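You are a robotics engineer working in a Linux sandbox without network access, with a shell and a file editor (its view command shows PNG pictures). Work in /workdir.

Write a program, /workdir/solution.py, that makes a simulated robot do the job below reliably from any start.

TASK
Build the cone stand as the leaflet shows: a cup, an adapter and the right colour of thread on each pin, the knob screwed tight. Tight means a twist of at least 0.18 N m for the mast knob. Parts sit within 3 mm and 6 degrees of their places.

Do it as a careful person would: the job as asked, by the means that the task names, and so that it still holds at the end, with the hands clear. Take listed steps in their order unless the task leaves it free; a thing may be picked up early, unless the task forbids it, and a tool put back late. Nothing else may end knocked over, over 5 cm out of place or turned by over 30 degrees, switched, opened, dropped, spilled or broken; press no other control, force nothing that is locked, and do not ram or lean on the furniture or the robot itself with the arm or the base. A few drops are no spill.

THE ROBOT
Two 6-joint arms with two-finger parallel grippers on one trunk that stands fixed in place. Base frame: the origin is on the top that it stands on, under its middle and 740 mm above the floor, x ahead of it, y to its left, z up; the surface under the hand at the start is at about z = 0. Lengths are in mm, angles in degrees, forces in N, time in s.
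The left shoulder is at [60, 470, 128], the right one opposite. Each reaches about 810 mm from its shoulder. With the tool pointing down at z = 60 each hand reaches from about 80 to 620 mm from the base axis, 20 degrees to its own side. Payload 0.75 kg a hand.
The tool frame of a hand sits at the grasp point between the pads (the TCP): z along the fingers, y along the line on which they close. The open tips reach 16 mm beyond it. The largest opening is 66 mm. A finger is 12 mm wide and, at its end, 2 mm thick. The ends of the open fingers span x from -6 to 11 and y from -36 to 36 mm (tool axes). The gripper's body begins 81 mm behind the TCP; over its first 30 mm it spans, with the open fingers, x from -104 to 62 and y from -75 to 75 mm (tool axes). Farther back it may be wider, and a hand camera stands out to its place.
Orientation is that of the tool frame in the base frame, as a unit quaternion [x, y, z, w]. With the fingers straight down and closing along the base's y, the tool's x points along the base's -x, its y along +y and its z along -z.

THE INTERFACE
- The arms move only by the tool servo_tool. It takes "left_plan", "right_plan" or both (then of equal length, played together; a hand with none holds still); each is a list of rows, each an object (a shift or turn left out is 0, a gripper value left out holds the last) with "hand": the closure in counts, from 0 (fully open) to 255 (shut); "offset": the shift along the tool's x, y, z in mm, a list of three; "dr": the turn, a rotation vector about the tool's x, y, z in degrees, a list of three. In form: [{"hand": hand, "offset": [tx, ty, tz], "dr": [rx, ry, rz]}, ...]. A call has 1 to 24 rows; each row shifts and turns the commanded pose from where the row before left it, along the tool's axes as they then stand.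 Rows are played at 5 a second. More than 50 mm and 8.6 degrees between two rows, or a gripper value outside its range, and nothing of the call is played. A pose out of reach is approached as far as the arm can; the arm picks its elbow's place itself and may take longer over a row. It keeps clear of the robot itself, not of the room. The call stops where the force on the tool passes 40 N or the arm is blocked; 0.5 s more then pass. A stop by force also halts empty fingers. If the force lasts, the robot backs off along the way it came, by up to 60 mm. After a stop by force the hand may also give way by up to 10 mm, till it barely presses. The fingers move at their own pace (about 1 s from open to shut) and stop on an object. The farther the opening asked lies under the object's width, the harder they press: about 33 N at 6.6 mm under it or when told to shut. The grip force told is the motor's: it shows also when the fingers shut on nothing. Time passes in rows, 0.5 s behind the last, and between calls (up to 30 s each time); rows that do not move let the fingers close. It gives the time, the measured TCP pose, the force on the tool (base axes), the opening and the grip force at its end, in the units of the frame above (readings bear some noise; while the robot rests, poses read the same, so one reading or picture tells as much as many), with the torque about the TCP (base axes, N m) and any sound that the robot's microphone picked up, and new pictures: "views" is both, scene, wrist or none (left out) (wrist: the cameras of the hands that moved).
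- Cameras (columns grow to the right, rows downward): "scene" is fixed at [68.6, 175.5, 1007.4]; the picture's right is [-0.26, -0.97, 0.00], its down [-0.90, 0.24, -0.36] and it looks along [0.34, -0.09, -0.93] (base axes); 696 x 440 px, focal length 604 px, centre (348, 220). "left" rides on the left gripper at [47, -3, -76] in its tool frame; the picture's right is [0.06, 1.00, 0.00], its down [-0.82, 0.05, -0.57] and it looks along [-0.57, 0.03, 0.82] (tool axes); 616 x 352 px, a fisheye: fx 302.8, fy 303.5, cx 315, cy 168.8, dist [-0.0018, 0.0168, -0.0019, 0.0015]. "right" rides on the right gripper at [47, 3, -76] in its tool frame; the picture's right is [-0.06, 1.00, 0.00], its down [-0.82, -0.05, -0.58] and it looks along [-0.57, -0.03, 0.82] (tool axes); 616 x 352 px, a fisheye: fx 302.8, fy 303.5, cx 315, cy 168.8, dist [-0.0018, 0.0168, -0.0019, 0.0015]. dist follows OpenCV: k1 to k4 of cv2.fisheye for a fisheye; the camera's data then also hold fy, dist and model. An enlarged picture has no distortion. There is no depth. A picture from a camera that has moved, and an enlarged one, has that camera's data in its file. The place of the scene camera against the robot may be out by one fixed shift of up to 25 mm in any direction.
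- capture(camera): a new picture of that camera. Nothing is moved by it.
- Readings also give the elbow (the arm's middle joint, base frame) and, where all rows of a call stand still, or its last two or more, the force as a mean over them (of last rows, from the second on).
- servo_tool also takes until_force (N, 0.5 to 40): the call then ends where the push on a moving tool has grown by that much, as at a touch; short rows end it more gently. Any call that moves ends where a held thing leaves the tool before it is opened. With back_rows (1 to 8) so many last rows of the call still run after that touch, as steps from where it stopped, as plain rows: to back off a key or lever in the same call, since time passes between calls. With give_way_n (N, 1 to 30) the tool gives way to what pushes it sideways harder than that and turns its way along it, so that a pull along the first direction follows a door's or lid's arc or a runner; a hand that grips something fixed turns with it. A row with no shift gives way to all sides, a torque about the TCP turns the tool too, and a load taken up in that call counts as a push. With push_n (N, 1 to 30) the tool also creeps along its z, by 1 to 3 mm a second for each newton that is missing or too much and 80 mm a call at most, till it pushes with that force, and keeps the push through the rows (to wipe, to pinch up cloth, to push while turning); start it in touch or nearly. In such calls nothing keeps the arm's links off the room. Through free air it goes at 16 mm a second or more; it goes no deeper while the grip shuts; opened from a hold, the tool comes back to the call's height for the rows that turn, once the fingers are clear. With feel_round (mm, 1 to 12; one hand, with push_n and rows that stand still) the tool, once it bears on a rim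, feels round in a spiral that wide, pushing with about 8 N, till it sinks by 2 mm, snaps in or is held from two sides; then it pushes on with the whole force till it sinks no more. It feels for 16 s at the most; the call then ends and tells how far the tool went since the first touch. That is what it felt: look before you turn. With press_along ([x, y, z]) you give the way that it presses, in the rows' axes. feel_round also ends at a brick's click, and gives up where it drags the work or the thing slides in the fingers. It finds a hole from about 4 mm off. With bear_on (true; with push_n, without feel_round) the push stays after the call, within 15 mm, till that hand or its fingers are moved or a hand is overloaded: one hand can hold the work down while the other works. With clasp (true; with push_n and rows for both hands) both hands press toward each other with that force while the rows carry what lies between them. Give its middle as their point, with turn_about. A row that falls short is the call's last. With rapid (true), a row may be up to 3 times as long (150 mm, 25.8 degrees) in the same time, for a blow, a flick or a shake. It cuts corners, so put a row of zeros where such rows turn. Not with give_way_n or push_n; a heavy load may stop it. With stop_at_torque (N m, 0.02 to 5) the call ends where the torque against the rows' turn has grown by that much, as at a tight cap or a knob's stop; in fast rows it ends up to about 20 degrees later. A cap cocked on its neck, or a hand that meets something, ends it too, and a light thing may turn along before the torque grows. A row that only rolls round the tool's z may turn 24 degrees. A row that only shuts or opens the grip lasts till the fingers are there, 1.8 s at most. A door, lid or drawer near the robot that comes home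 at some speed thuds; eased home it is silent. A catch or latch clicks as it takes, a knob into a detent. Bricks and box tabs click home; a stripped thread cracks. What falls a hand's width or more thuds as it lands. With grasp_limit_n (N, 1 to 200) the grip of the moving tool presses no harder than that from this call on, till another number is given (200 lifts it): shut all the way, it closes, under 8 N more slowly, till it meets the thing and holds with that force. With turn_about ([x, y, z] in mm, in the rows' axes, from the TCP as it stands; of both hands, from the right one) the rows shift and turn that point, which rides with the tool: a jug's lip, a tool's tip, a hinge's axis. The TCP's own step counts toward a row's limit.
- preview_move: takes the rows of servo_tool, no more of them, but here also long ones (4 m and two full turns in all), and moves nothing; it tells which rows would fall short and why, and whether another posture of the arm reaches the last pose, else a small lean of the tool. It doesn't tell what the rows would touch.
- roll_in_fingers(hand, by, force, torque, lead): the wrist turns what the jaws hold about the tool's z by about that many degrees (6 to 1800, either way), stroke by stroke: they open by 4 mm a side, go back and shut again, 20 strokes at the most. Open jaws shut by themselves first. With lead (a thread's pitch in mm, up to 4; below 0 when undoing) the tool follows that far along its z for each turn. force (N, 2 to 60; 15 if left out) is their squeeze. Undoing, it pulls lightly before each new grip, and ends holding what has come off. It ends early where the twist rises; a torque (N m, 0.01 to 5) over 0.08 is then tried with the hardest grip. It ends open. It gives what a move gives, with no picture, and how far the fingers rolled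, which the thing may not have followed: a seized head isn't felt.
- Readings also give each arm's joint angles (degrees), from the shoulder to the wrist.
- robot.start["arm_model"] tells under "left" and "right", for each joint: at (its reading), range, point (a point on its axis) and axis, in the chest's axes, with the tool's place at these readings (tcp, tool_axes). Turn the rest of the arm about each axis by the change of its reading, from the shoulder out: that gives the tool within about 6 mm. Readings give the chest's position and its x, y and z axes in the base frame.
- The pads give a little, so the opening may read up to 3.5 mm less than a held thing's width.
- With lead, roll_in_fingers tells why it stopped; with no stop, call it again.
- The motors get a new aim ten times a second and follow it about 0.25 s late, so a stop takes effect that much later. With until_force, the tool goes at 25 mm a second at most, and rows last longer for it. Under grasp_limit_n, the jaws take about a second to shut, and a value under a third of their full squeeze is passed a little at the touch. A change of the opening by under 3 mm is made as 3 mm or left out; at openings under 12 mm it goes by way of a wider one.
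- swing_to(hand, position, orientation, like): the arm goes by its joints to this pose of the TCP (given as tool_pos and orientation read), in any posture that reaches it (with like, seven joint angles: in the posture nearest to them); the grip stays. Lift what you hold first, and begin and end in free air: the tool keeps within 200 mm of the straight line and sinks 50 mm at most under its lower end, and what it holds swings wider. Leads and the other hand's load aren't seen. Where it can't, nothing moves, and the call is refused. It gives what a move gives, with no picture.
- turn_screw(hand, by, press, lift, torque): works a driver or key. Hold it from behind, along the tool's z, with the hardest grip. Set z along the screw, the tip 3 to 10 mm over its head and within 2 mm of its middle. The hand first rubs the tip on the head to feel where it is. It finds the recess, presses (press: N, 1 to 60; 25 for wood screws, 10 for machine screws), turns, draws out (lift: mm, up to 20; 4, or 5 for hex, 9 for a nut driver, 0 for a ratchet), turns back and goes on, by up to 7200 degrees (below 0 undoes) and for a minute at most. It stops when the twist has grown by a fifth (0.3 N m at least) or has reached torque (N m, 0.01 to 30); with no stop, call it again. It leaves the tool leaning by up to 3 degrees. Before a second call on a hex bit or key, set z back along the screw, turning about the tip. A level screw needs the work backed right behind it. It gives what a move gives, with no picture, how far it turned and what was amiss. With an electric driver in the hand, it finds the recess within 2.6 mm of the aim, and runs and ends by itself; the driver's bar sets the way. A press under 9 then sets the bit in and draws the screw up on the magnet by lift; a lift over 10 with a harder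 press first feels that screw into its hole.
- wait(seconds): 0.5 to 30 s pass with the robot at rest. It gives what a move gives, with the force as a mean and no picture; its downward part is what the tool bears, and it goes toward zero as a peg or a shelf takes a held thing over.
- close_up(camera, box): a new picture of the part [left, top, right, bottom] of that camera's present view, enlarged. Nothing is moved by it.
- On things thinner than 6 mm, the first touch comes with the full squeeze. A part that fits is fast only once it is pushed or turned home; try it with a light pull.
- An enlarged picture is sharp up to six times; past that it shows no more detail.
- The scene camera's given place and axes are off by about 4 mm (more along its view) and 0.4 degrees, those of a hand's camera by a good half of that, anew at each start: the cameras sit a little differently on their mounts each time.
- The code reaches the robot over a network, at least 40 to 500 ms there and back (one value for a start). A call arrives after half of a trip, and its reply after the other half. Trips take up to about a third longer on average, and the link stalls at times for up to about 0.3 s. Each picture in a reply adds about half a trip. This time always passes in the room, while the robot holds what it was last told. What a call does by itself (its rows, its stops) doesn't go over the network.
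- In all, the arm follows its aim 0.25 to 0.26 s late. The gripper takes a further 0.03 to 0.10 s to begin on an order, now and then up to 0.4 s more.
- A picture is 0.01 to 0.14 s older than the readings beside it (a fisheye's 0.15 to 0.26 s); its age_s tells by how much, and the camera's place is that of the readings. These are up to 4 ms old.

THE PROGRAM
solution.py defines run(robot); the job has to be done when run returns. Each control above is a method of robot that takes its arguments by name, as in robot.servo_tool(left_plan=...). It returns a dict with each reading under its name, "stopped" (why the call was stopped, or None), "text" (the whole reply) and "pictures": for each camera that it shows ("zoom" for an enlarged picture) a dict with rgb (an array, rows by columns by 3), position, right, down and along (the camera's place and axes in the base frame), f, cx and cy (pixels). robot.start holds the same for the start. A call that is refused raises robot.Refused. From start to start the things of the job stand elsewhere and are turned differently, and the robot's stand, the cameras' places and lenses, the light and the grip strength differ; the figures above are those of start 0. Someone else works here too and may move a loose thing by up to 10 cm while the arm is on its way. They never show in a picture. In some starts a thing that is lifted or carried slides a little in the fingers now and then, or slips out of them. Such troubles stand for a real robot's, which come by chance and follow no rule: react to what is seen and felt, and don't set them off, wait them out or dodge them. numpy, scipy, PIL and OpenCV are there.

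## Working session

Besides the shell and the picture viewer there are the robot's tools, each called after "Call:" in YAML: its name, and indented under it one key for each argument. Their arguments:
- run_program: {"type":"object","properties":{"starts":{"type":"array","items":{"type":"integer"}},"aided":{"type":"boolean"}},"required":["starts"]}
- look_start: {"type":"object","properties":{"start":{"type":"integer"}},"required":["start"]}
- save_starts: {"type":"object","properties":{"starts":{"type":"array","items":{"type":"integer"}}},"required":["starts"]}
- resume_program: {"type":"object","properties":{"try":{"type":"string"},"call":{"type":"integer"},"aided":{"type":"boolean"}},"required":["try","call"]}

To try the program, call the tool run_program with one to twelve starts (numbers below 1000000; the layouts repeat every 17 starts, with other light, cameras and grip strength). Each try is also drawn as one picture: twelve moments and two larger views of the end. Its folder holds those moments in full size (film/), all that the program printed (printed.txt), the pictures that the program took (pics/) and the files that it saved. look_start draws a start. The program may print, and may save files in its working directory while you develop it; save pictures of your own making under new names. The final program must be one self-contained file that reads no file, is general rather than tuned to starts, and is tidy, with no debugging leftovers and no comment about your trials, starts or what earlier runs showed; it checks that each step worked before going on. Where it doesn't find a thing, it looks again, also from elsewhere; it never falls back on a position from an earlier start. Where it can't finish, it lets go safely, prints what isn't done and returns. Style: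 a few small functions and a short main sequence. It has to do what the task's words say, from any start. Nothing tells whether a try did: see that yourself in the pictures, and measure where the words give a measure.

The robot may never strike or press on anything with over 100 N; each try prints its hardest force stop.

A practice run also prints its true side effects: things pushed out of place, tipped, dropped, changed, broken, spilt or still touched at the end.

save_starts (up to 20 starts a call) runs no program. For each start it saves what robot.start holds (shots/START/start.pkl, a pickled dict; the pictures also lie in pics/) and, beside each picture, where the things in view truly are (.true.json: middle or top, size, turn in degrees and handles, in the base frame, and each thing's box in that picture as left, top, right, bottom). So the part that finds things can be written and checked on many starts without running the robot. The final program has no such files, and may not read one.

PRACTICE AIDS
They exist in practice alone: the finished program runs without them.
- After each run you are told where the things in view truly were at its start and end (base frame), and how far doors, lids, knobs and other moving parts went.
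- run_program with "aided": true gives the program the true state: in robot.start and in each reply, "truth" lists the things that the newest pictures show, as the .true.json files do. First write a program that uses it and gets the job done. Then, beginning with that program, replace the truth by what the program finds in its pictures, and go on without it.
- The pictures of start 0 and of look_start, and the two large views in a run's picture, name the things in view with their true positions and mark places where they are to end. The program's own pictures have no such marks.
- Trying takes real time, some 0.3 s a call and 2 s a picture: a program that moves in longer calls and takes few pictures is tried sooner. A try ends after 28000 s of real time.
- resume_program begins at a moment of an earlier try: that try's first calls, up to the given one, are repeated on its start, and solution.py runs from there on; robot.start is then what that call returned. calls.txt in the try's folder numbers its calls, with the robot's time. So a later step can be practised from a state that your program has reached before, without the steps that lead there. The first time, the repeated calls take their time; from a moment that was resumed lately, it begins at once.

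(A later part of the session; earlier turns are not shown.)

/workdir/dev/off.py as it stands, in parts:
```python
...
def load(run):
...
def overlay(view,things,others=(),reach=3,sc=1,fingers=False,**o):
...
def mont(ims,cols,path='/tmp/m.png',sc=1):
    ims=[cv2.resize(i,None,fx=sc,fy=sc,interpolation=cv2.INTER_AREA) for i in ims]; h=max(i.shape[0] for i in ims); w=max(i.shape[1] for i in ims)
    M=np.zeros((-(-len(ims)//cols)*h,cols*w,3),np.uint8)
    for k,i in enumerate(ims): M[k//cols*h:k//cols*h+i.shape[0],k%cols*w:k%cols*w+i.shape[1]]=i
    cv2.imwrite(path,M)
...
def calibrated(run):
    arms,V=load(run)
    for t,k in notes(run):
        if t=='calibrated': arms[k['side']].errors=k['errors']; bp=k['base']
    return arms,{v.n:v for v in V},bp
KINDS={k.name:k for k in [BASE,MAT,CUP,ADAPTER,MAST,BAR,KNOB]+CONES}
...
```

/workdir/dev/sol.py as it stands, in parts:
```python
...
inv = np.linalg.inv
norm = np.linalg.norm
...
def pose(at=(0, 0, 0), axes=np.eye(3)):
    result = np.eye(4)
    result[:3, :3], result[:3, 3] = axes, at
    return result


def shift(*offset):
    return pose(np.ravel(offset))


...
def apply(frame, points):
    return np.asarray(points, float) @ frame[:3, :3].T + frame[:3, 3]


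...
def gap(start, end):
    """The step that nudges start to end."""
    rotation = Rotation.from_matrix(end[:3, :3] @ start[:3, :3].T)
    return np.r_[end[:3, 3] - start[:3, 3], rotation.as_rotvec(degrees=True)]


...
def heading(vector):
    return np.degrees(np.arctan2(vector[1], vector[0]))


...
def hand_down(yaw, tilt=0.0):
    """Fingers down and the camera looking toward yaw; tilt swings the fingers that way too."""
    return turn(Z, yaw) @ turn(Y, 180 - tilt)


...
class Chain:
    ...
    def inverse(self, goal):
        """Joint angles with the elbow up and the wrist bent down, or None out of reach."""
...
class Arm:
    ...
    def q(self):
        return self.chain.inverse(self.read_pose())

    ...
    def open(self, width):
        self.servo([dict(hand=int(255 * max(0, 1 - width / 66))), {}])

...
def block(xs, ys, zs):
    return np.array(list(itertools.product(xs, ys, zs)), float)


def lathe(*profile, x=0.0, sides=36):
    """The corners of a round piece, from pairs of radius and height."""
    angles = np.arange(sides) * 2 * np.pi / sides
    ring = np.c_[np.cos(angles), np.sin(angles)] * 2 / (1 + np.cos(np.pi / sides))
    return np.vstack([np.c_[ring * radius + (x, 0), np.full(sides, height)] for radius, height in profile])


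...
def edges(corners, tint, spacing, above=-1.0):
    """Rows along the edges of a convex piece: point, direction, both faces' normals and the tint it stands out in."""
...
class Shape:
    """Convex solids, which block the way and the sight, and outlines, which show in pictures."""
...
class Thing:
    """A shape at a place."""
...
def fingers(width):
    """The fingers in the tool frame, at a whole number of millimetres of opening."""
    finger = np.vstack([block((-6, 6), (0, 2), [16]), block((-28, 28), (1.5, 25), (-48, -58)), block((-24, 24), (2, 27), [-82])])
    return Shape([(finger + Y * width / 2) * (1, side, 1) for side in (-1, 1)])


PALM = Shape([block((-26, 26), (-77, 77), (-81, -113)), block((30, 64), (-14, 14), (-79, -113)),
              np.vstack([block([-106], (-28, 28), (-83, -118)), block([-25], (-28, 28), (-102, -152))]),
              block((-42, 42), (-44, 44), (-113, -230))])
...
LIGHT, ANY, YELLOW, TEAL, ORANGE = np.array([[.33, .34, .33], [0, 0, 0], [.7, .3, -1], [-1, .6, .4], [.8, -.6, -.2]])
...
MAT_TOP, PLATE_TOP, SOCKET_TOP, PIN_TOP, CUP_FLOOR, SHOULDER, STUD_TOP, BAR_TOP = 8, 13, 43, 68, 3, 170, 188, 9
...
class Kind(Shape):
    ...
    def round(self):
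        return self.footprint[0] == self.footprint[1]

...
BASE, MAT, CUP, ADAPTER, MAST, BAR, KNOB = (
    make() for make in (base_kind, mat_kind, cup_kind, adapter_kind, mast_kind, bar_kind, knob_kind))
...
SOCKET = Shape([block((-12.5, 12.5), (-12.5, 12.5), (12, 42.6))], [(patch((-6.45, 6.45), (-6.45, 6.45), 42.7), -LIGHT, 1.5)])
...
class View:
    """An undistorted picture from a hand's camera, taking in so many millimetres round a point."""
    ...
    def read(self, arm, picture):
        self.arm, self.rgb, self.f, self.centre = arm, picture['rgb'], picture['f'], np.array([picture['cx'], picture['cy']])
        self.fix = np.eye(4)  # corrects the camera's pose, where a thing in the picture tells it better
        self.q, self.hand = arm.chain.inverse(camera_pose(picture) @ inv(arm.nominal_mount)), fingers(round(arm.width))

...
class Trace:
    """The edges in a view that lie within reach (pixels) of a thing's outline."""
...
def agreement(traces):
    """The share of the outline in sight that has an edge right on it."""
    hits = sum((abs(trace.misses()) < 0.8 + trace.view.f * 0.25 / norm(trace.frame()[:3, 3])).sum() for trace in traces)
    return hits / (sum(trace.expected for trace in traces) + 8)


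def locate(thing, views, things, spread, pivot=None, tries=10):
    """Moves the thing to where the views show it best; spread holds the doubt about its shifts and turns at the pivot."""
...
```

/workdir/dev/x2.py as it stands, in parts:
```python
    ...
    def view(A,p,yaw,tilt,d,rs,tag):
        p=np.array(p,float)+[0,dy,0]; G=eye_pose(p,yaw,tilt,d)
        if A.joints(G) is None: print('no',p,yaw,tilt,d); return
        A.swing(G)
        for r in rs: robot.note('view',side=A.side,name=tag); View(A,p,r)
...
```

```bash
cd /workdir/dev; cat > wb.py <<'EOF'
"""witness bench helpers"""
from off import *
import types
KINDS[None]=SOCKET
def cases(kind=None,path='/tmp/wit.pkl'):
    for c in pickle.load(open(path,'rb')):
        if kind and c['load'][0]!=kind: continue
        views=[]
        for d in c['views']:
            v=View.__new__(View); v.rgb,v.f,v.centre,v.n,v.fix,v.q,v.hand=d['rgb'],d['f'],d['centre'],d['n'],np.eye(4),None,fingers(round(d['width'])); v.side=d['side']
            v.arm=types.SimpleNamespace(tool=lambda q,t=d['tool']:t,mount=d['mount']); views.append(v)
        c['views']=views; c['body']=[Thing(PALM,c['tool']),Thing(fingers(round(c['width'])),c['tool'])]
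        yield c
sol.note_fit=lambda *a:None
EOF
cat > t30.py <<'EOF'
from wb import *
def section(h,c,z0,z1): return np.vstack([block((-h,h),(-h+c,h-c),(z0,z1)),block((-h+c,h-c),(-h,h),(z0,z1))]) if c else block((-h,h),(-h,h),(z0,z1))
C=[c for c in cases('mast') if c['end'] is not None][::2]
for c in C:
    mouth=apply(c['base'],Z*SOCKET_TOP); c['T']=[Thing(KINDS[a],p) for a,p in c['things'] if a not in('mast',None)]+c['body']
    for v in c['views']:
        seen=Thing(SOCKET,c['base']); s=locate(seen,[v],c['T']+[Thing(MAST,c['end'])],(3,3,2,.1,.1,2),shift(mouth)); v.fix=shift(mouth-apply(seen.pose@inv(c['base']),mouth))
for h,ch,z0 in [(5.75,0,.1),(6,.5,.1),(6,.35,.1),(6,.7,.1),(6.1,.6,.1),(5.9,.3,.1)]:
    p=section(h,ch,z0,169.75); K=Shape([p],[(p,ANY,3.5)]); R=[]
    for c in C:
        t=Thing(K,c['load'][1]); s=locate(t,c['views'],c['T'],(3,3,2,3,3,1),shift(t.pose[:3,3]),tries=4); R.append([s,*gap(c['load'][1],t.pose)])
    R=np.array(R); print(h,ch,z0,'score',R[:,0].mean().round(3),R[:,0],'mean move',R[:,1:].mean(0))
EOF
python3 t30.py
```

```text
5.75 0 0.1 score 0.663 [0.78 0.81 0.84 0.67 0.72 0.45 0.76 0.49 0.52 0.54 0.75 0.74 0.57 0.53 0.8  0.64] mean move [ 2.37 -0.39 -0.63 -0.51 -2.02 -0.05]
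6 0.5 0.1 score 0.678 [0.8  0.77 0.86 0.87 0.84 0.4  0.78 0.51 0.59 0.55 0.75 0.74 0.55 0.43 0.81 0.61] mean move [ 2.77 -0.18 -0.78 -0.33 -2.33 -0.03]
6 0.35 0.1 score 0.669 [0.8  0.75 0.81 0.86 0.76 0.38 0.78 0.49 0.58 0.57 0.75 0.71 0.57 0.45 0.82 0.64] mean move [ 2.77 -0.12 -0.75 -0.32 -2.13 -0.02]
6 0.7 0.1 score 0.679 [0.8  0.78 0.82 0.87 0.86 0.42 0.78 0.52 0.57 0.55 0.75 0.67 0.61 0.51 0.81 0.57] mean move [ 2.58 -0.27 -0.57 -0.21 -2.17 -0.04]
6.1 0.6 0.1 score 0.661 [0.79 0.74 0.83 0.86 0.78 0.4  0.78 0.46 0.58 0.53 0.75 0.8  0.46 0.41 0.79 0.64] mean move [ 2.75 -0.11 -0.75 -0.31 -2.02 -0.  ]
5.9 0.3 0.1 score 0.661 [0.79 0.77 0.76 0.84 0.87 0.39 0.78 0.47 0.56 0.57 0.75 0.65 0.57 0.49 0.81 0.51] mean move [ 2.47 -0.12 -0.67 -0.29 -2.2  -0.03]
```

```bash
cd /workdir/dev; cat > t31.py <<'EOF'
exec(open('t30.py').read().split('for h,ch')[0])
p=section(6,.55,.1,169.75); K=Shape([p],[(p,ANY,3.5)]); ims=[]
for i in 5,7,12,13:
    c=C[i]; t=Thing(K,c['load'][1]); s=locate(t,c['views'],c['T'],(3,3,2,3,3,1),shift(t.pose[:3,3]),tries=6); print(c['run'],c['n'],s,gap(c['load'][1],t.pose), gap(c['base'],t.pose))
    for v in c['views']: ims.append(overlay(v,[t,Thing(SOCKET,c['base'])],c['T']+[t]))
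mont(ims,4,sc=.75)
EOF
python3 t31.py
```

```text
028_start119 478 0.4 [ 4.82 -0.97 -0.93 -3.85 -5.72 -0.05] [ 2.87  0.54 59.36 -6.94 -0.86 89.81]
028_start121 490 0.5 [ 1.88  0.2  -0.57  0.26 -0.16 -0.03] [-3.21 -0.65 58.24  3.85  3.6  89.79]
028_start126 435 0.5526315789473685 [ 1.88  0.69 -0.3   0.29 -1.68 -0.03] [-1.88  0.78 60.26  1.77 -0.09 90.02]
028_start126 472 0.4675324675324675 [ 0.64  0.22  0.29  0.68 -2.52  0.04] [-0.09  0.49 59.11  0.09 -1.54 90.26]
```

View /tmp/m.png

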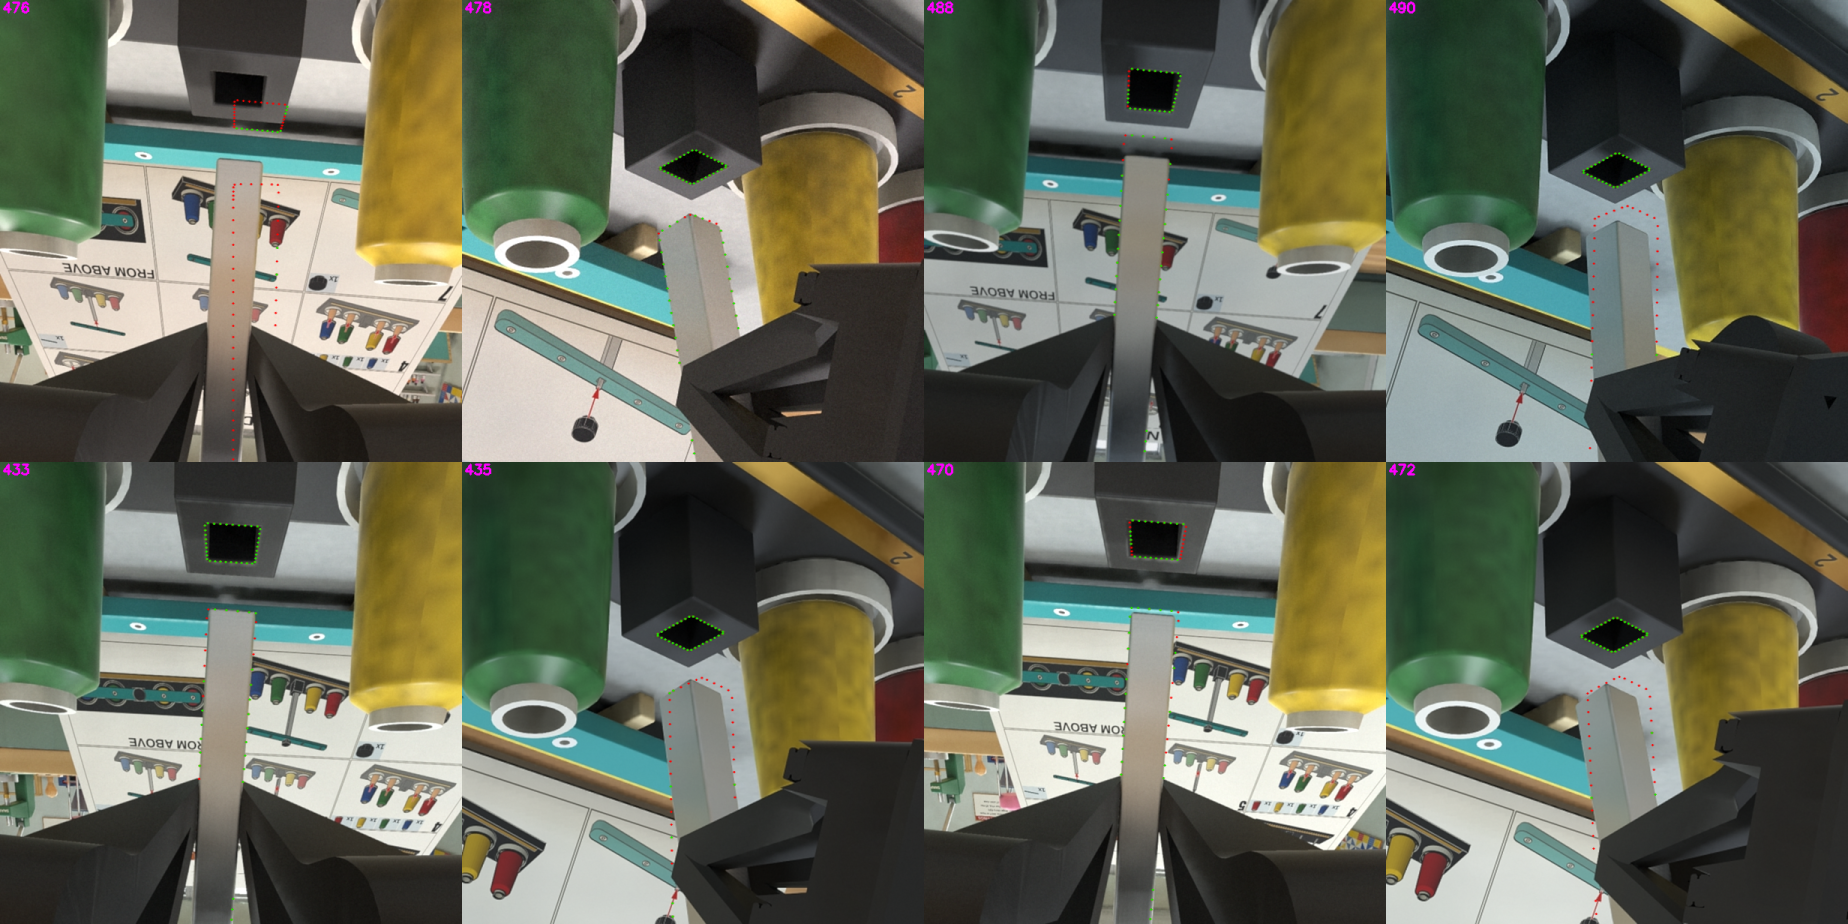

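```bash
cd /workdir/dev; cat > t32.py <<'EOF'
from wb import *
def section(h,c,z0,z1): return np.vstack([block((-h,h),(-h+c,h-c),(z0,z1)),block((-h+c,h-c),(-h,h),(z0,z1))])
def anchor(view,mates,mouth,things):
    for mate,spread in zip(mates,[(4,4,3,.1,.1,2) if view.side=='right' else (1.5,1.5,.7,.1,.1,1),(.7,.7,.5,.1,.1,1)]):
        seen=Thing(mate.shape,mate.pose); others=[t for t in things if t is not mate]
        score=locate(seen,[view],others,spread,shift(mouth))
        view.fix=shift(mouth-apply(seen.pose@inv(mate.pose),mouth))@view.fix
        view.log=getattr(view,'log','')+' %.2f %s'%(score,(apply(seen.pose@inv(mate.pose),mouth)-mouth).round(1))
    return score
def setup(c):
    kind=KINDS[c['load'][0]]; T=[Thing(KINDS[a],p) for a,p in c['things'] if a and a!=kind.name]; g=lambda k:[t for t in T if t.shape is k][0]
    if kind is MAST: mates,mouth=[g(BASE),Thing(SOCKET,c['base'])],apply(c['base'],Z*SOCKET_TOP)
    else:
        if not any(t.shape is MAST for t in T): T.append(Thing(MAST,c['base']@shift(Z*PLATE_TOP)))
        mates,mouth=([g(BAR)] if kind is KNOB else [])+[g(MAST)],apply(g(MAST).pose,Z*STUD_TOP)
    return Thing(kind,c['load'][1]),T,mates,mouth
if __name__=='__main__':
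  out=[]
  for c in cases():
    load,T,mates,mouth=setup(c); T+=c['body']
    for v in c['views']: anchor(v,mates,mouth,T+[load])
    print(c['run'][-3:],c['n'],c['load'][0],*[v.log+' |' for v in c['views']]); out.append([v.fix for v in c['views']])
  pickle.dump(out,open('/tmp/fix.pkl','wb'))
EOF
time python3 t32.py
```

```text
114 395 mast  0.81 [-0.6  0.5  0.4] 0.82 [-0.2 -0.   0.2] |  0.89 [0.6 0.4 0.7] 0.82 [-0.  0. -0.] |
114 434 bar  0.86 [0.1 0.2 0.1] |  0.75 [-0.2 -1.   0.4] |
114 477 knob  0.94 [-0.5  0.4  0.3] 0.71 [-0.4 -0.1  0. ] |  0.92 [ 0.4 -0.3  0.9] 0.82 [-0.3  0.3 -0.2] |
115 378 mast  0.72 [-1.7  0.  -0. ] 0.82 [-0.2 -0.   0.2] |  0.83 [ 0.6 -0.8  0.5] 0.82 [ 0. -0. -0.] |
115 417 bar  0.84 [ 0.4  0.3 -0.8] |  0.72 [ 1.5 -0.8  0.8] |
115 468 knob  0.90 [ 0.4 -0.2 -0.4] 0.79 [-0.2  0.4 -0. ] |  0.93 [ 1.6 -0.7  1.2] 0.71 [-0.4 -0.1  0. ] |
116 423 mast  0.70 [0.  1.2 0.5] 0.80 [-0.2  0.   0.2] |  0.87 [ 0.9  1.5 -0.1] 0.82 [-0.  0. -0.] |
116 456 bar  0.83 [-1.4  1.1  0.6] |  0.67 [-6.5 -0.7  0. ] |
116 478 bar  0.87 [-6.5  0.5  5.1] |  0.78 [-0.9  1.   0.6] |
116 548 knob  0.78 [-0.4  0.4  0.5] 0.80 [-0.6  0.6 -0. ] |  0.94 [-7.6  5.9  3.2] 0.71 [-0.2  0.  -0. ] |
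116 567 knob  0.93 [-7.5  5.6  3.1] 0.76 [-0.2  0.   0. ] |  0.87 [-1.8 -0.5  1.7] 0.76 [-0.4  0.2 -0.2] |
116 596 knob  0.78 [-0.6  0.7  0.5] 0.71 [-0.6  0.5 -0. ] |  0.92 [-7.2  6.   3. ] 0.74 [-0.2  0.   0. ] |
116 612 knob  0.93 [-7.5  5.8  3. ] 0.74 [-0.2  0.   0. ] |  0.88 [-1.  -0.2  0.3] 0.76 [-0.4  0.3 -0.1] |
116 630 knob  0.78 [-0.2  0.3  1. ] 0.73 [-0.6  0.6 -0. ] |  0.93 [-7.3  5.7  3.1] 0.71 [-0.2  0.   0. ] |
116 643 knob  0.92 [-7.4  6.   3.2] 0.79 [-0.2  0.   0. ] |  0.78 [-0.7  0.5  0.9] 0.76 [-0.6  0.6 -0. ] |
117 473 mast  0.73 [ 0.3 -0.1 -0.1] 0.73 [ 0. -0.  0.] |  0.86 [ 2.7  1.  -0.1] 0.82 [ 0.   0.1 -0. ] |
117 517 bar  0.71 [1.  0.8 3.5] |  0.75 [ 2.5  1.3 -0.5] |
117 535 bar  0.80 [ 2.1  1.1 -0.4] |  0.76 [1.5 0.6 3.1] |
117 558 bar  0.78 [1.2 0.6 3.1] |  0.87 [1.6 0.5 0.9] |
118 414 mast  0.78 [1.7 1.2 0.3] 0.77 [ 0.1  0.  -0.1] |  0.87 [0.1 0.6 0.5] 0.82 [-0.1 -0.   0. ] |
118 449 bar  0.83 [-3.8 -1.9 -0. ] |  0.75 [-0.6 -1.   2.2] |
118 462 bar  0.80 [ 0.1 -1.3  1.1] |  0.72 [-3.7 -0.6  1.6] |
118 496 knob  0.91 [-0.8 -2.1  0.9] 0.80 [-0.2  0.1 -0.1] |  0.93 [-3.7  1.4  1.1] 0.79 [-0.1 -0.1 -0. ] |
119 387 mast  0.76 [-0.1  0.  -0.1] 0.80 [ 0.1  0.  -0. ] |  0.88 [-0.1  0.8  0.4] 0.82 [-0.  0. -0.] |
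119 404 mast  0.77 [ 0.1  0.1 -0.1] 0.80 [ 0.1 -0.  -0. ] |  0.86 [0.1 0.7 0.1] 0.82 [-0.  0.  0.] |
119 426 mast  0.79 [0.2 0.1 0. ] 0.82 [ 0.1 -0.  -0. ] |  0.86 [ 0.3  0.6 -0. ] 0.82 [-0.  0. -0.] |
119 438 mast  0.79 [-0.3  0.1 -0.1] 0.77 [ 0.1 -0.   0.1] |  0.87 [ 0.6  0.5 -0.2] 0.82 [-0.  0. -0.] |
119 460 mast  0.76 [ 0.2 -0.3 -0.1] 0.77 [ 0.2 -0.  -0. ] |  0.87 [0.3 0.6 0. ] 0.82 [-0.  0.  0.] |
119 478 mast  0.76 [-0.1 -0.1  0. ] 0.73 [ 0.1 -0.   0.1] |  0.86 [0.2 0.5 0.3] 0.82 [-0.  0.  0.] |
119 519 mast  0.80 [ 0.4 -0.2  0.1] 0.82 [0. 0. 0.] |  0.83 [ 0.7  0.7 -0.1] 0.82 [-0.  0. -0.] |
119 558 bar  0.76 [-0.1 -0.6  1.3] |  0.91 [ 0.4  0.8 -0. ] |
119 607 knob  0.94 [-0.2  1.8  0.8] 0.79 [-0.3 -0.   0. ] |  0.91 [0.7 0.6 0.1] 0.78 [-0.2  0.3 -0.1] |
120 415 mast  0.81 [-0.   0.3 -0.6] 0.82 [ 0.2  0.  -0.2] |  0.79 [2.5 1.6 1.8] 0.82 [-0.  0. -0.] |
120 445 mast  0.74 [-0.5 -0.  -0.3] 0.70 [ 0.1  0.  -0.1] |  0.78 [0.5 0.8 0. ] 0.82 [ 0.  0. -0.] |
120 476 mast  0.79 [-0.7 -0.3 -0.3] 0.77 [ 0.  -0.  -0.1] |  0.78 [0.7 1.  0.4] 0.82 [ 0.  0. -0.] |
120 507 mast  0.74 [-0.2 -0.1 -0.3] 0.73 [ 0.1 -0.  -0.1] |  0.76 [0.4 0.5 0.2] 0.82 [ 0.  0. -0.] |
120 545 bar  0.88 [0.7 0.4 0.2] |  0.77 [-1.4 -0.4  1.5] |
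120 595 knob  0.92 [ 0.8 -0.1  0.5] 0.78 [-0.2  0.3 -0.2] |  0.92 [-0.8  1.3 -0.3] 0.62 [-0.4 -0.   0.1] |
121 468 mast  0.77 [-0.7 -0.   0.1] 0.77 [-0.1 -0.   0.1] |  0.87 [ 0.6 -0.1  0.4] 0.82 [-0.  0. -0.] |
121 490 mast  0.73 [-0.4 -0.1 -0.2] 0.73 [0. 0. 0.] |  0.87 [0.6 0.  0. ] 0.82 [-0.  0. -0.] |
121 513 mast  0.63 [-0.7 -0.3 -0.1] 0.70 [-0.1 -0.   0.1] |  0.87 [ 0.9 -0.2 -0. ] 0.82 [-0.  0. -0.] |
121 526 mast  0.65 [-0.5 -0.2 -0.2] 0.77 [ 0.  0. -0.] |  0.89 [ 1.1  0.  -0.1] 0.82 [-0.  0. -0.] |
121 540 mast  0.65 [-0.5 -0.3  0. ] 0.73 [-0.1 -0.   0.1] |  0.87 [ 1.  -0.3  0.1] 0.82 [-0.  0. -0.] |
121 562 mast  0.63 [-0.5 -0.4 -0.1] 0.70 [-0. -0.  0.] |  0.88 [ 1.   0.  -0.1] 0.82 [-0.  0. -0.] |
121 616 mast  0.82 [-0.3 -0.7  0.2] 0.82 [-0.1 -0.   0.1] |  0.88 [ 1.5 -0.7 -0. ] 0.82 [-0.  0. -0.] |
121 648 bar  0.74 [-0.2 -1.2  0.4] |  0.84 [ 1.4 -0.4 -0.6] |
121 662 bar  0.82 [ 1.6 -0.2 -0.3] |  0.74 [-0.  -1.1  0.5] |
121 685 bar  0.70 [ 0.2 -1.6 -0.4] |  0.87 [ 0.7 -0.9 -0.1] |
121 704 bar  0.84 [ 1.4 -0.4 -0.3] |  0.80 [-0.1 -0.7  1.2] |
121 753 knob  0.92 [ 1.7 -0.4 -0.2] 0.78 [-0.2  0.3 -0.2] |  0.93 [-0.1  0.3 -0. ] 0.67 [-0.4 -0.1  0. ] |
122 366 mast  0.79 [-0.6 -0.1  0.2] 0.82 [-0.3 -0.1  0.2] |  0.81 [-1.9 -0.5 -2.1] 0.82 [ 0.1 -0.   0. ] |
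122 400 bar  0.87 [-0.7  1.2 -0. ] |  0.73 [-0.  -2.   0.4] |
122 431 knob  0.92 [-0.8  1.3  0.2] 0.80 [-0.3  0.3 -0.1] |  0.92 [-0.2  0.3  0.4] 0.75 [-0.4 -0.1  0. ] |
124 521 mast  0.81 [-0.5  0.1  0.4] 0.82 [-0.2 -0.   0.3] |  0.79 [0.7 7.4 0.4] 0.82 [-0.1  0.1  0. ] |
124 550 mast  0.81 [-0.6  0.1  0.3] 0.82 [-0.2  0.   0.2] |  0.77 [0.6 7.6 0.4] 0.82 [-0.   0.1  0. ] |
124 579 mast  0.77 [-0.5  0.  -0. ] 0.80 [-0.2 -0.1  0.2] |  0.78 [0.7 7.3 0.6] 0.82 [-0.1  0.1  0. ] |
124 608 mast  0.81 [-0.3 -0.2  0.4] 0.82 [-0.2 -0.   0.2] |  0.77 [0.9 7.5 0.3] 0.82 [-0.1  0.1  0. ] |
124 637 mast  0.81 [-0.7 -0.2  0.4] 0.82 [-0.2 -0.   0.3] |  0.79 [0.7 7.2 0.5] 0.82 [-0.1  0.1  0. ] |
124 667 mast  0.55 [ 0.1  0.1 -0. ] 0.59 [ 0.  0. -0.] |  0.79 [0.9 7.4 0.3] 0.82 [-0.1  0.1  0. ] |
124 705 bar  0.73 [0.2 1.3 1.6] |  0.78 [-0.   6.8 -0.9] |
124 722 bar  0.75 [ 0.2  7.1 -1. ] |  0.76 [0.  1.3 1.7] |
124 737 bar  0.68 [ 0.3  0.  -0.9] |  0.85 [0.7 7.5 0.1] |
124 785 knob  0.89 [0.9 7.4 0.6] 0.82 [-0.3  0.4 -0.1] |  0.93 [-0.9  8.2 -0.8] 0.79 [-0.4 -0.1  0.1] |
126 399 mast  0.75 [-1.  -0.5 -0.1] 0.75 [-0.2 -0.1  0.2] |  0.84 [ 0.5  0.9 -0.1] 0.82 [ 0.   0.1 -0.1] |
126 414 mast  0.79 [-1.4 -0.6  0.1] 0.80 [-0.2  0.   0.2] |  0.86 [ 1.1  0.7 -0.2] 0.82 [ 0.   0.1 -0. ] |
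126 435 mast  0.81 [-1.4 -0.8  0.2] 0.82 [-0.2 -0.   0.2] |  0.83 [ 1.2  0.5 -0.3] 0.82 [ 0.   0.1 -0. ] |
126 456 mast  0.81 [-1.3 -0.9  0.2] 0.80 [-0.2  0.   0.2] |  0.83 [ 1.   0.4 -0.5] 0.82 [ 0.   0.1 -0. ] |
126 472 mast  0.81 [-1.3 -0.7  0.2] 0.82 [-0.2  0.   0.1] |  0.87 [ 1.3  0.6 -0.3] 0.82 [ 0.   0.1 -0.1] |
126 491 mast  0.81 [-1.2 -1.   0.1] 0.82 [-0.1  0.   0.1] |  0.87 [ 1.6  0.4 -0.4] 0.82 [ 0.   0.1 -0. ] |
126 528 mast  0.80 [-0.8 -1.   0.3] 0.82 [-0.2  0.   0.2] |  0.87 [ 1.7  0.5 -0.3] 0.82 [ 0.   0.1 -0.1] |
126 571 bar  0.84 [ 2.1  0.3 -0.3] |  0.71 [ 0.4 -1.5  0.4] |
126 600 knob  0.93 [-0.3  0.1 -0.1] 0.78 [-0.4 -0.1  0. ] |  0.91 [0.3 0.4 0.5] 0.80 [-0.2  0.3 -0.2] |
129 773 mast  0.61 [-0.1  0.6 -0.2] 0.77 [ 0.  -0.  -0.1] |  0.71 [0.3 0.1 0.2] 0.82 [-0.  0.  0.] |
129 793 mast  0.55 [ 0.1  0.5 -0.4] 0.75 [ 0.2 -0.  -0.1] |  0.70 [0.4 0.2 0.2] 0.82 [-0.  0. -0.] |
129 822 mast  0.59 [-0.1  0.3 -0.1] 0.80 [ 0.  0. -0.] |  0.74 [0.3 0.1 0.2] 0.82 [-0.  0. -0.] |
129 852 bar  0.81 [0.8 0.6 0.1] |  0.78 [-0.6 -1.2  0.3] |
129 891 knob  0.92 [ 0.5 -0.5  0.1] 0.82 [-0.2  0.4 -0.1] |  0.90 [-0.6  0.3  0.5] 0.80 [-0.3 -0.   0. ] |
real	0m19.576s
user	0m19.658s
sys	0m0.112s
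```

```bash
cd /workdir/dev; cat > t33.py <<'EOF'
from t32 import *
FIX=pickle.load(open('/tmp/fix.pkl','rb'))
pieces=[section(6,.55,.1,169.75),block((-3.75,3.75),(-3.75,3.75),(169.75,176.75)),lathe((2.9,176.75),(2.9,186.4),(2.05,STUD_TOP),sides=16)]
MAST.edges=np.vstack([edges(p,ANY,s) for p,s in zip(pieces,(3.5,1.5,1.5))])
ims=[]
for c,fix in zip(cases(),FIX):
    if c['load'][0]!=sys.argv[1]: continue
    load,T,mates,mouth=setup(c); T+=c['body']
    for v,f in zip(c['views'],fix): v.fix=f
    start=load.pose; piv=pose(start[:3,3],c['tool'][:3,:3]); t0=time.time()
    s=locate(load,c['views'],T+mates,eval(sys.argv[2]),piv,tries=int(sys.argv[3]))
    per=[agreement([Trace(v,load,T+mates,3)]) for v in c['views']]
    print(c['run'][-3:],c['n'],'%.2f -> %.2f'%(c['score'],s),np.array(per),gap(inv(piv)@start,inv(piv)@load.pose),'diff',gap(c['end'],load.pose)[:3] if c['end'] is not None else '', '%.1fs'%(time.time()-t0))
    if len(sys.argv)>4 and f"{c['run'][-3:]}:{c['n']}" in sys.argv[4:]:
        for v in c['views']: ims.append(overlay(v,[load,mates[-1]],T+[load]))
if ims: mont(ims,4 if len(ims)>4 else 2,sc=.75 if len(ims)>4 else 1)
EOF
python3 t33.py mast "(3,1.5,3,1.5,5,1)" 20
```

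```text
114 395 0.71 -> 0.79 [0.63 0.76] [-0.99 -0.54  3.08 -0.13 -2.85  0.05] diff [ 0.35  0.26 -0.02] 0.5s
115 378 0.81 -> 0.82 [0.68 0.8 ] [-1.42  0.05  3.57 -0.05 -2.59 -0.03] diff [0.36 0.22 0.02] 0.0s
116 423 0.76 -> 0.81 [0.74 0.72] [-0.18 -1.12  4.61 -0.19 -3.22  0.05] diff [ 0.54 -0.08  0.25] 0.1s
117 473 0.75 -> 0.88 [0.78 0.8 ] [-0.55  0.19  3.92  0.01 -4.25  0.08] diff [ 0.72  0.46 -0.08] 0.0s
118 414 0.83 -> 0.86 [0.76 0.78] [ 0.43 -0.96  2.72 -0.21 -2.76  0.08] diff [ 0.09 -0.02  0.18] 0.0s
119 387 0.66 -> 0.82 [0.68 0.8 ] [-0.92 -0.09  4.18 -0.03 -3.24  0.12] diff [ 0.6   0.4  -0.14] 0.0s
119 404 0.53 -> 0.87 [0.76 0.8 ] [-0.4  -0.04  4.52  0.02 -4.42  0.24] diff [ 2.28  0.27 -0.86] 0.0s
119 426 0.59 -> 0.86 [0.76 0.8 ] [-1.33 -0.15  4.64  0.4  -6.43 -0.09] diff [ 3.51 -0.02 -0.02] 0.0s
119 438 0.54 -> 0.86 [0.74 0.8 ] [-0.76 -0.05  4.76  0.19 -7.01  0.06] diff [ 3.82  0.04 -0.86] 0.0s
119 460 0.51 -> 0.87 [0.76 0.8 ] [-0.62  0.31  5.33  0.22 -8.05  0.13] diff [ 4.45 -0.04 -1.01] 0.0s
119 478 0.54 -> 0.82 [0.79 0.8 ] [-0.66  0.14  5.88  0.03 -8.86  0.11] diff [5.2  0.01 0.31] 0.0s
119 519 0.79 -> 0.81 [0.68 0.78] [-2.68 -0.16  0.38  0.31 -1.72 -0.08] diff [ 0.05 -0.1   1.21] 0.1s
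120 415 0.34 -> 0.87 [0.76 0.8 ] [-1.2  -0.11  3.08 -0.24 -3.24  0.24] diff  0.0s
120 445 0.32 -> 0.87 [0.76 0.8 ] [-1.02 -0.2  -0.6  -0.14 -0.9   0.1 ] diff  0.0s
120 476 0.32 -> 0.87 [0.79 0.77] [-6.5   0.47  1.81 -0.15 -4.67  0.2 ] diff  0.1s
120 507 0.74 -> 0.80 [0.66 0.78] [-1.28  0.27  2.96 -0.17 -3.44  0.31] diff [ 0.55  0.37 -0.04] 0.5s
121 468 0.63 -> 0.86 [0.76 0.78] [-1.1   0.28  4.48 -0.25 -3.55  0.18] diff [ 1.97  0.15 -0.13] 0.0s
121 490 0.55 -> 0.85 [0.75 0.78] [-4.7   0.4   3.86 -0.39 -5.84  0.35] diff [ 2.86  0.08 -0.66] 0.1s
121 513 0.50 -> 0.81 [0.62 0.8 ] [-1.33  0.47  5.64 -0.2  -7.42  0.26] diff [ 3.76  0.26 -0.39] 0.1s
121 526 0.53 -> 0.83 [0.71 0.79] [-2.83  0.52  4.07 -0.54 -8.14  0.68] diff [4.21 0.16 1.24] 0.1s
121 540 0.46 -> 0.81 [0.72 0.75] [-2.99  0.72  5.72 -0.3  -9.95  0.51] diff [6.39 0.36 0.8 ] 0.4s
121 562 0.58 -> 0.81 [0.71 0.77] [-1.73  0.65  5.95 -0.45 -9.43  0.45] diff [ 6.52  0.29 -0.34] 0.1s
121 616 0.71 -> 0.79 [0.61 0.78] [-1.5   0.79  4.1  -0.01 -3.36  0.05] diff [ 0.53  0.5  -0.09] 0.4s
122 366 0.55 -> 0.83 [0.66 0.8 ] [-0.94 -0.09  2.38  0.36 -0.51 -0.25] diff [0.82 0.22 0.55] 0.0s
124 521 0.25 -> 0.87 [0.76 0.8 ] [-0.57  0.07  3.27 -0.   -3.09 -0.03] diff  0.0s
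124 550 0.23 -> 0.89 [0.8  0.81] [-0.38 -0.1   3.69  0.1  -2.79 -0.11] diff  0.0s
124 579 0.23 -> 0.83 [0.68 0.78] [-0.96  0.14  3.85  0.02 -3.23 -0.04] diff  0.0s
124 608 0.25 -> 0.89 [0.79 0.8 ] [-0.25  0.17  3.87 -0.18 -3.44  0.08] diff  0.0s
124 637 0.23 -> 0.83 [0.68 0.8 ] [-0.87  0.12  4.15 -0.02 -3.44  0.01] diff  0.0s
124 667 0.72 -> 0.79 [0.66 0.8 ] [-1.09 -0.21  3.98  0.12 -3.2  -0.01] diff [ 0.86  0.45 -0.23] 0.4s
126 399 0.63 -> 0.80 [0.6 0.8] [-1.32  0.66  3.95 -0.12 -2.89  0.09] diff [ 1.77  0.08 -0.04] 0.1s
126 414 0.54 -> 0.82 [0.66 0.8 ] [-1.44  0.59  4.99 -0.16 -5.96  0.16] diff [ 3.49  0.06 -0.47] 0.0s
126 435 0.51 -> 0.81 [0.64 0.8 ] [-1.49  0.83  5.57 -0.25 -9.87  0.3 ] diff [ 5.25  0.06 -0.81] 0.1s
126 456 0.47 -> 0.88 [0.79 0.78] [ -1.2    0.99   5.69  -0.36 -10.22   0.24] diff [ 5.08  0.01 -0.66] 0.1s
126 472 0.49 -> 0.82 [0.68 0.8 ] [ -2.5    0.76   5.12  -0.37 -11.1    0.26] diff [5.56 0.01 0.54] 0.2s
126 491 0.53 -> 0.84 [0.73 0.78] [ -1.67   1.03   4.65  -0.31 -10.79   0.28] diff [ 4.19 -0.01  0.62] 0.0s
126 528 0.70 -> 0.78 [0.61 0.78] [-1.27  0.97  2.62  0.16  0.2   0.  ] diff [0.23 0.26 0.04] 0.4s
129 773 0.56 -> 0.87 [0.79 0.78] [-4.06 -0.45  3.09  0.02 -3.83  0.04] diff [ 2.64 -0.27  2.93] 0.1s
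129 793 0.00 -> 0.87 [0.77 0.8 ] [-1.41 -0.51  3.74 -0.18 -4.77  0.07] diff  0.0s
129 822 0.55 -> 0.82 [0.79 0.68] [-3.42 -0.42  3.98  0.08 -4.11 -0.01] diff [ 2.32 -0.21 -0.8 ] 0.1s
```

```bash
cd /workdir/dev; python3 t33.py knob "(2,2,2,1.5,2,1)" 10 115:468 116:596 124:785 119:607;  python3 t33.py bar "(2,2,2,1.5,2,1)" 10
```

```text
114 477 0.51 -> 0.52 [0.72 0.19] [ 1.41 -0.29 -0.29  0.28  0.04 -0.02] diff [ 0.04  0.11 -0.9 ] 0.2s
115 468 0.46 -> 0.61 [0.51 0.6 ] [ 0.52 -0.79 -0.2   0.18  0.28 -0.01] diff [ 0.84  0.62 -0.96] 0.2s
116 548 0.52 -> 0.57 [0.6  0.48] [ 1.33  2.23 -0.49  1.28  1.62 -0.  ] diff [ 3.83  3.43 -1.21] 0.2s
116 567 0.49 -> 0.50 [0.64 0.18] [ 0.99  0.86 -0.1   0.85  0.04 -0.02] diff [-0.92  0.91 -1.15] 0.2s
116 596 0.43 -> 0.54 [0.49 0.49] [-0.28  0.05 -0.94 -0.78  1.81  0.01] diff [ 1.75  1.44 -0.43] 0.2s
116 612 0.45 -> 0.63 [0.64 0.51] [ 0.97  0.77 -0.    0.65  0.19 -0.02] diff [ 1.3   1.12 -0.63] 0.2s
116 630 0.44 -> 0.57 [0.52 0.54] [-0.07  0.18 -0.47 -0.09  1.16 -0.  ] diff [ 2.5   2.04 -0.61] 0.2s
116 643 0.49 -> 0.66 [0.65 0.56] [ 0.67  1.02 -0.35  0.9  -0.42 -0.01] diff [ 0.49  0.61 -0.57] 0.2s
118 496 0.51 -> 0.56 [0.56 0.49] [ 0.22  1.04 -1.05  0.12  1.27  0.  ] diff [ 0.2   0.23 -1.14] 0.2s
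119 607 0.50 -> 0.60 [0.57 0.55] [ 0.49  0.65 -0.67  0.28 -0.76 -0.  ] diff [-0.08 -0.11 -0.06] 0.2s
120 595 0.53 -> 0.55 [0.55 0.49] [ 0.4   0.72 -0.63  0.31  0.01 -0.01] diff [0.31 0.22 0.09] 0.2s
121 753 0.62 -> 0.61 [0.54 0.58] [ 0.65 -0.91 -0.14  0.39 -0.44 -0.  ] diff [-0.01  0.    0.05] 0.2s
122 431 0.59 -> 0.59 [0.49 0.6 ] [ 0.07  0.29 -0.66 -0.43  0.   -0.01] diff [-0.01  0.01 -0.01] 0.2s
124 785 0.36 -> 0.57 [0.59 0.46] [ 1.55  0.46 -0.08  0.68 -0.06 -0.02] diff [-0.3  -0.15 -0.58] 0.2s
126 600 0.55 -> 0.57 [0.55 0.48] [ 1.57 -0.75 -0.07 -0.01 -0.62  0.01] diff [0.17 0.13 0.02] 0.2s
129 891 0.57 -> 0.64 [0.58 0.58] [ 1.38 -0.02  1.12 -0.64 -0.16 -0.  ] diff [ 1.11  0.6  -0.94] 0.2s
114 434 0.87 -> 0.87 [0.73 0.91] [ 1.21  0.1  -0.86 -0.43  0.11 -0.01] diff [ 0.06  0.14 -0.03] 0.0s
115 417 0.76 -> 0.89 [0.9  0.83] [-0.21 -0.47 -0.06 -0.68 -0.24  0.07] diff [0.16 0.17 0.01] 0.0s
116 456 0.52 -> 0.49 [0.79 0.25] [-1.52 -1.24 -1.63  0.69  0.65 -0.63] diff [-0.39 -0.04 -0.8 ] 0.3s
116 478 0.32 -> 0.66 [0.56 0.72] [ 0.1   3.28 -0.09  0.13 -0.06  0.41] diff [ 2.14  1.08 -0.58] 0.2s
117 517 0.75 -> 0.57 [0.91 0.03] [ 2.01 -0.9  -0.66 -1.15  0.19  0.62] diff [ 0.41  0.31 -2.78] 0.2s
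117 535 0.59 -> 0.89 [0.88 0.85] [-0.72 -0.06 -1.32 -0.64 -0.17  0.57] diff [ 2.09  1.62 -1.06] 0.0s
117 558 0.60 -> 0.82 [0.8  0.78] [-0.34  0.36 -0.35 -0.96 -0.43  0.35] diff [ 1.09  1.61 -1.58] 0.0s
118 449 0.68 -> 0.74 [0.58 0.92] [ 0.23  1.53 -0.25  0.13  0.72  0.17] diff [-0.52 -1.21 -0.52] 0.2s
118 462 0.81 -> 0.83 [0.82 0.79] [ 1.49  0.89 -0.44  0.95  0.56 -0.16] diff [ 0.47 -1.4  -0.35] 0.0s
119 558 0.91 -> 0.85 [0.76 0.91] [-0.4   0.37 -1.1  -0.02 -0.06  0.09] diff [ 0.31  0.07 -0.09] 0.0s
120 545 0.83 -> 0.89 [0.81 0.9 ] [ 1.36  0.23 -0.77 -0.41  0.2  -0.  ] diff [ 0.21  0.08 -0.07] 0.0s
121 648 0.93 -> 0.87 [0.8 0.9] [-0.51  0.06 -1.47 -0.68 -0.09  0.04] diff [0.21 0.03 0.09] 0.0s
121 662 0.86 -> 0.92 [0.85 0.91] [ 1.43 -1.05 -0.99 -0.61 -0.07  0.08] diff [ 0.28 -0.86 -0.06] 0.0s
121 685 0.73 -> 0.92 [0.88 0.91] [ 0.12 -0.4  -1.76 -0.48 -0.4   0.01] diff [-0.59  2.57  0.22] 0.0s
121 704 0.86 -> 0.92 [0.91 0.89] [ 0.55  0.05 -0.78 -0.54 -0.02  0.14] diff [ 0.73 -2.09 -0.22] 0.0s
122 400 0.77 -> 0.87 [0.84 0.85] [ 0.6   0.41 -1.07 -0.11 -0.18  0.09] diff [ 0.1   0.51 -0.03] 0.0s
124 705 0.65 -> 0.63 [0.42 0.91] [ 1.08  1.93 -2.06 -0.43 -0.21 -0.23] diff [0.69 0.88 0.09] 0.3s
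124 722 0.63 -> 0.68 [0.92 0.49] [ 1.39  1.07 -1.44 -0.19 -0.11 -0.13] diff [ 2.02  0.89 -0.37] 0.3s
124 737 0.73 -> 0.76 [0.83 0.57] [ 6.26 -1.21 -1.11 -0.44 -0.25 -0.09] diff [-0.86  5.31 -0.84] 0.3s
126 571 0.86 -> 0.87 [0.74 0.92] [ 1.63 -1.18 -1.02 -0.41  0.07  0.09] diff [ 0.1  -0.01 -0.01] 0.0s
129 852 0.89 -> 0.87 [0.8  0.87] [ 1.55  0.72 -0.57 -0.12  0.13  0.02] diff [ 0.14  0.26 -0.03] 0.0s
```

View /tmp/m.png

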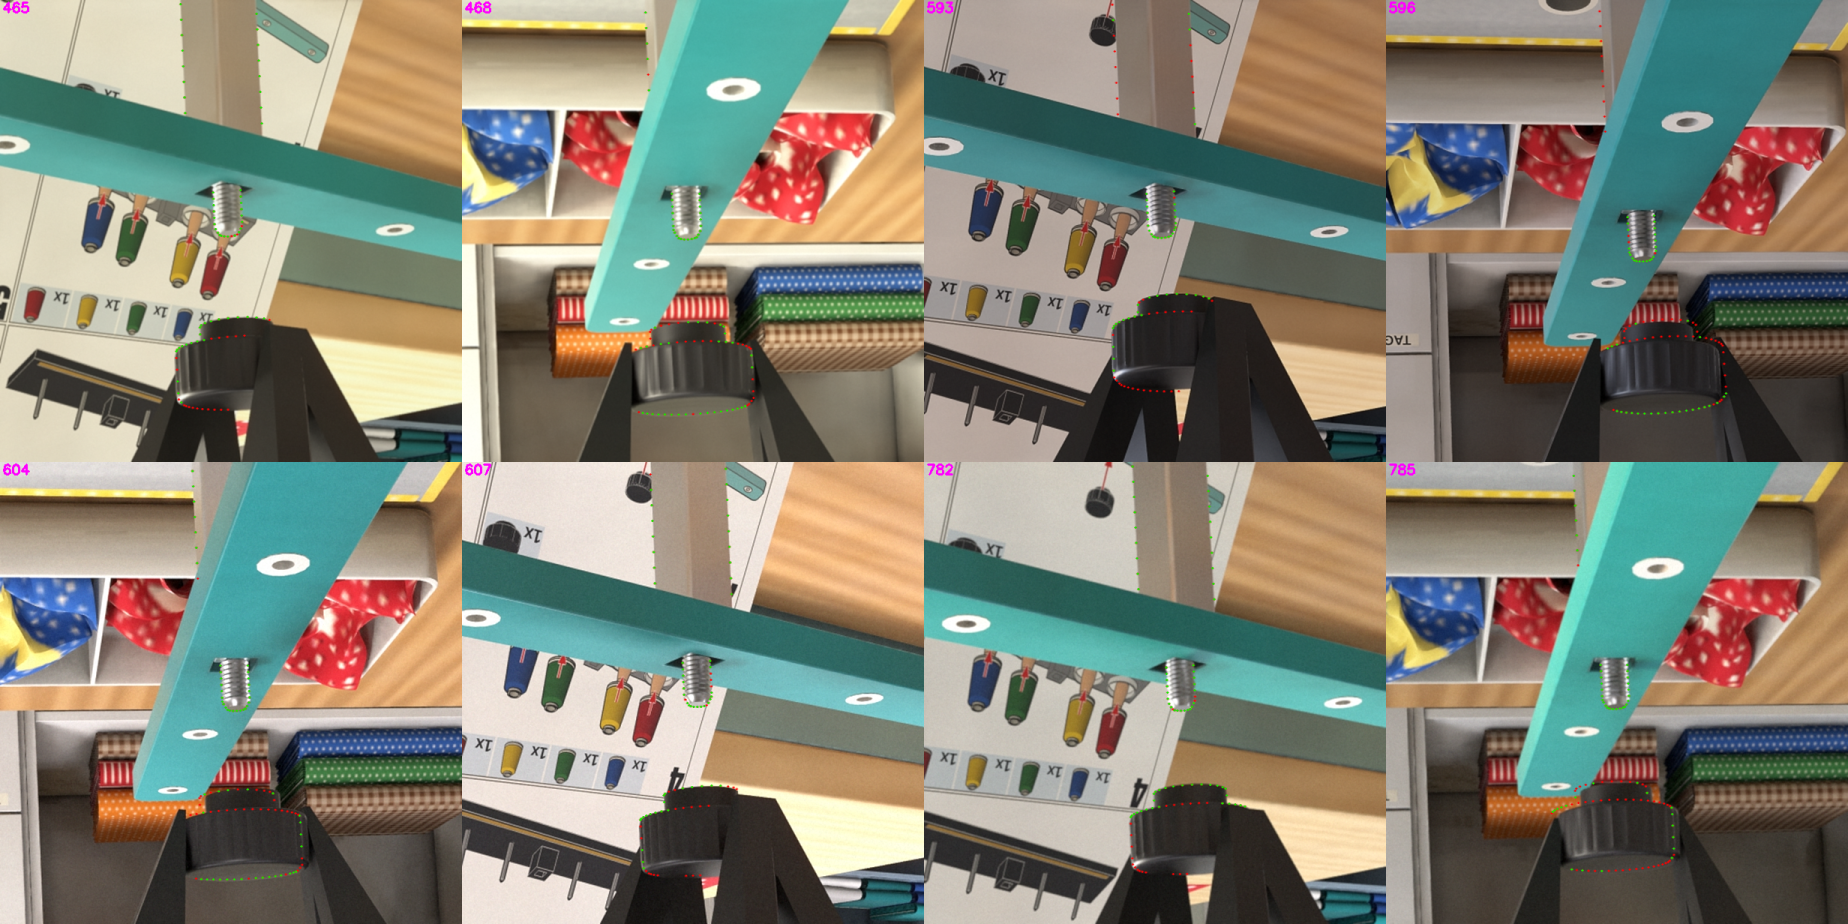

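```bash
cd /workdir/dev; cat > t34.py <<'EOF'
from off import *
for run in '028_start117','028_start114','028_start115':
    arms,V,bp=calibrated(run); a=arms['left']; print(run,'base',bp[:3,3],'err',a.errors[:6],'shoulder',a.chain.points[1],'lens',norm(a.chain.points[2]-a.chain.points[1]),norm(a.chain.points[4]-a.chain.points[2]),np.degrees(a.chain.low),np.degrees(a.chain.high))
    for side in 'left','right':
      a=arms[side]
      for z in 205,212,221,230,240,250:
        out=[]
        for tilt in 0,2,4,8:
            h=heading(bp[:3,3]-a.chain.points[1]); g=shift(*bp[:2,3],z)@hand_down(h,tilt); q=a.chain.inverse(inv(a.stand)@g)
            out.append('  -  ' if q is None else '%5.1f'%np.degrees(q[2]-np.radians(a.errors[8])))
        print(side,z,*out)
EOF
python3 t34.py; grep "plan kind=\(bar\|knob\)" ../runs/028_start117/log.txt | head -5
```

```text
028_start117 base [376.45  44.94   8.  ] err [-0.06  0.04 -0.15 -0.29 -0.1   0.02] shoulder [ 60.  470.1 128. ] lens 305.8822158936345 299.9592472320198 [-175. -104.    2. -175. -105. -175.] [175.  70. 178. 175. 126. 175.]
left 205  29.9  36.2  41.2  49.6
left 212  25.5  33.0  38.7  47.6
left 221  14.4  28.1  34.9  44.7
left 230   -    20.6  30.2  41.6
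left 240   -     -    22.9  37.5
left 250   -     -     -    32.6
right 205   -     -     -     -  
right 212   -     -     -     -  
right 221   -     -     -     -  
right 230   -     -     -     -  
right 240   -     -     -     -  
right 250   -     -     -     -  
028_start114 base [387.15 111.74   8.  ] err [ 0.15 -0.06 -0.37  0.18  0.07 -0.02] shoulder [ 59.81 470.12 128.1 ] lens 305.91871592896047 300.0018572366112 [-175. -104.    2. -175. -105. -175.] [175.  70. 178. 175. 126. 175.]
left 205  56.7  59.6  62.4  67.7
left 212  54.9  57.9  60.8  66.2
left 221  52.5  55.6  58.6  64.2
left 230  49.9  53.2  56.3  62.1
left 240  46.8  50.3  53.5  59.6
left 250  43.2  47.0  50.5  56.9
right 205   -     -     -     -  
right 212   -     -     -     -  
right 221   -     -     -     -  
right 230   -     -     -     -  
right 240   -     -     -     -  
right 250   -     -     -     -  
028_start115 base [364.51 138.84   8.  ] err [ 0.13  0.04 -1.34 -0.22 -0.5   0.02] shoulder [ 59.91 470.22 128.2 ] lens 305.8687031294964 300.0020560012135 [-175. -104.    2. -175. -105. -175.] [175.  70. 178. 175. 126. 175.]
left 205  69.3  71.6  73.8  78.2
left 212  67.9  70.2  72.5  76.9
left 221  65.9  68.3  70.6  75.1
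left 230  63.8  66.3  68.6  73.2
left 240  61.4  63.9  66.3  71.1
left 250  58.7  61.4  63.9  68.8
right 205   -     -     -     -  
right 212   -     -     -     -  
right 221   -     -     -     -  
right 230   -     -     -     -  
right 240   -     -     -     -  
right 250   -     -     -     -  
498 plan kind=bar side=left cost=6.74 grasp=[ -1.39   0.    12.38   0.   170.     0.  ] start=[486.53  44.39  18.04  -0.7    0.62 -90.4 ] end=[375.66  44.96 191.     0.     0.   -90.36]
582 plan kind=knob side=right cost=6.14 grasp=[ -0.   0.  20.   0. 180.   0.] start=[211.55 -90.55   7.46   1.41  -1.14 120.82] end=[170.   0.   0.   0.   0.  75.]
598 plan kind=knob side=right cost=6.26 grasp=[ -0.   0.  20.   0. 180.   0.] start=[170.05   0.37  -0.61   0.04  -0.72  29.7 ] end=[170.   0.   0.   0.   0.  75.]
615 plan kind=knob side=right cost=6.54 grasp=[ -0.   0.  20.   0. 180.   0.] start=[169.57  -0.03  -0.83   0.14  -0.81  29.94] end=[170.   0.   0.   0.   0.  75.]
631 plan kind=knob side=right cost=6.64 grasp=[ -0.   0.  20.   0. 180.   0.] start=[169.15   0.28  -0.9    0.15  -0.81  30.08] end=[170.   0.   0.   0.   0.  75.]
```

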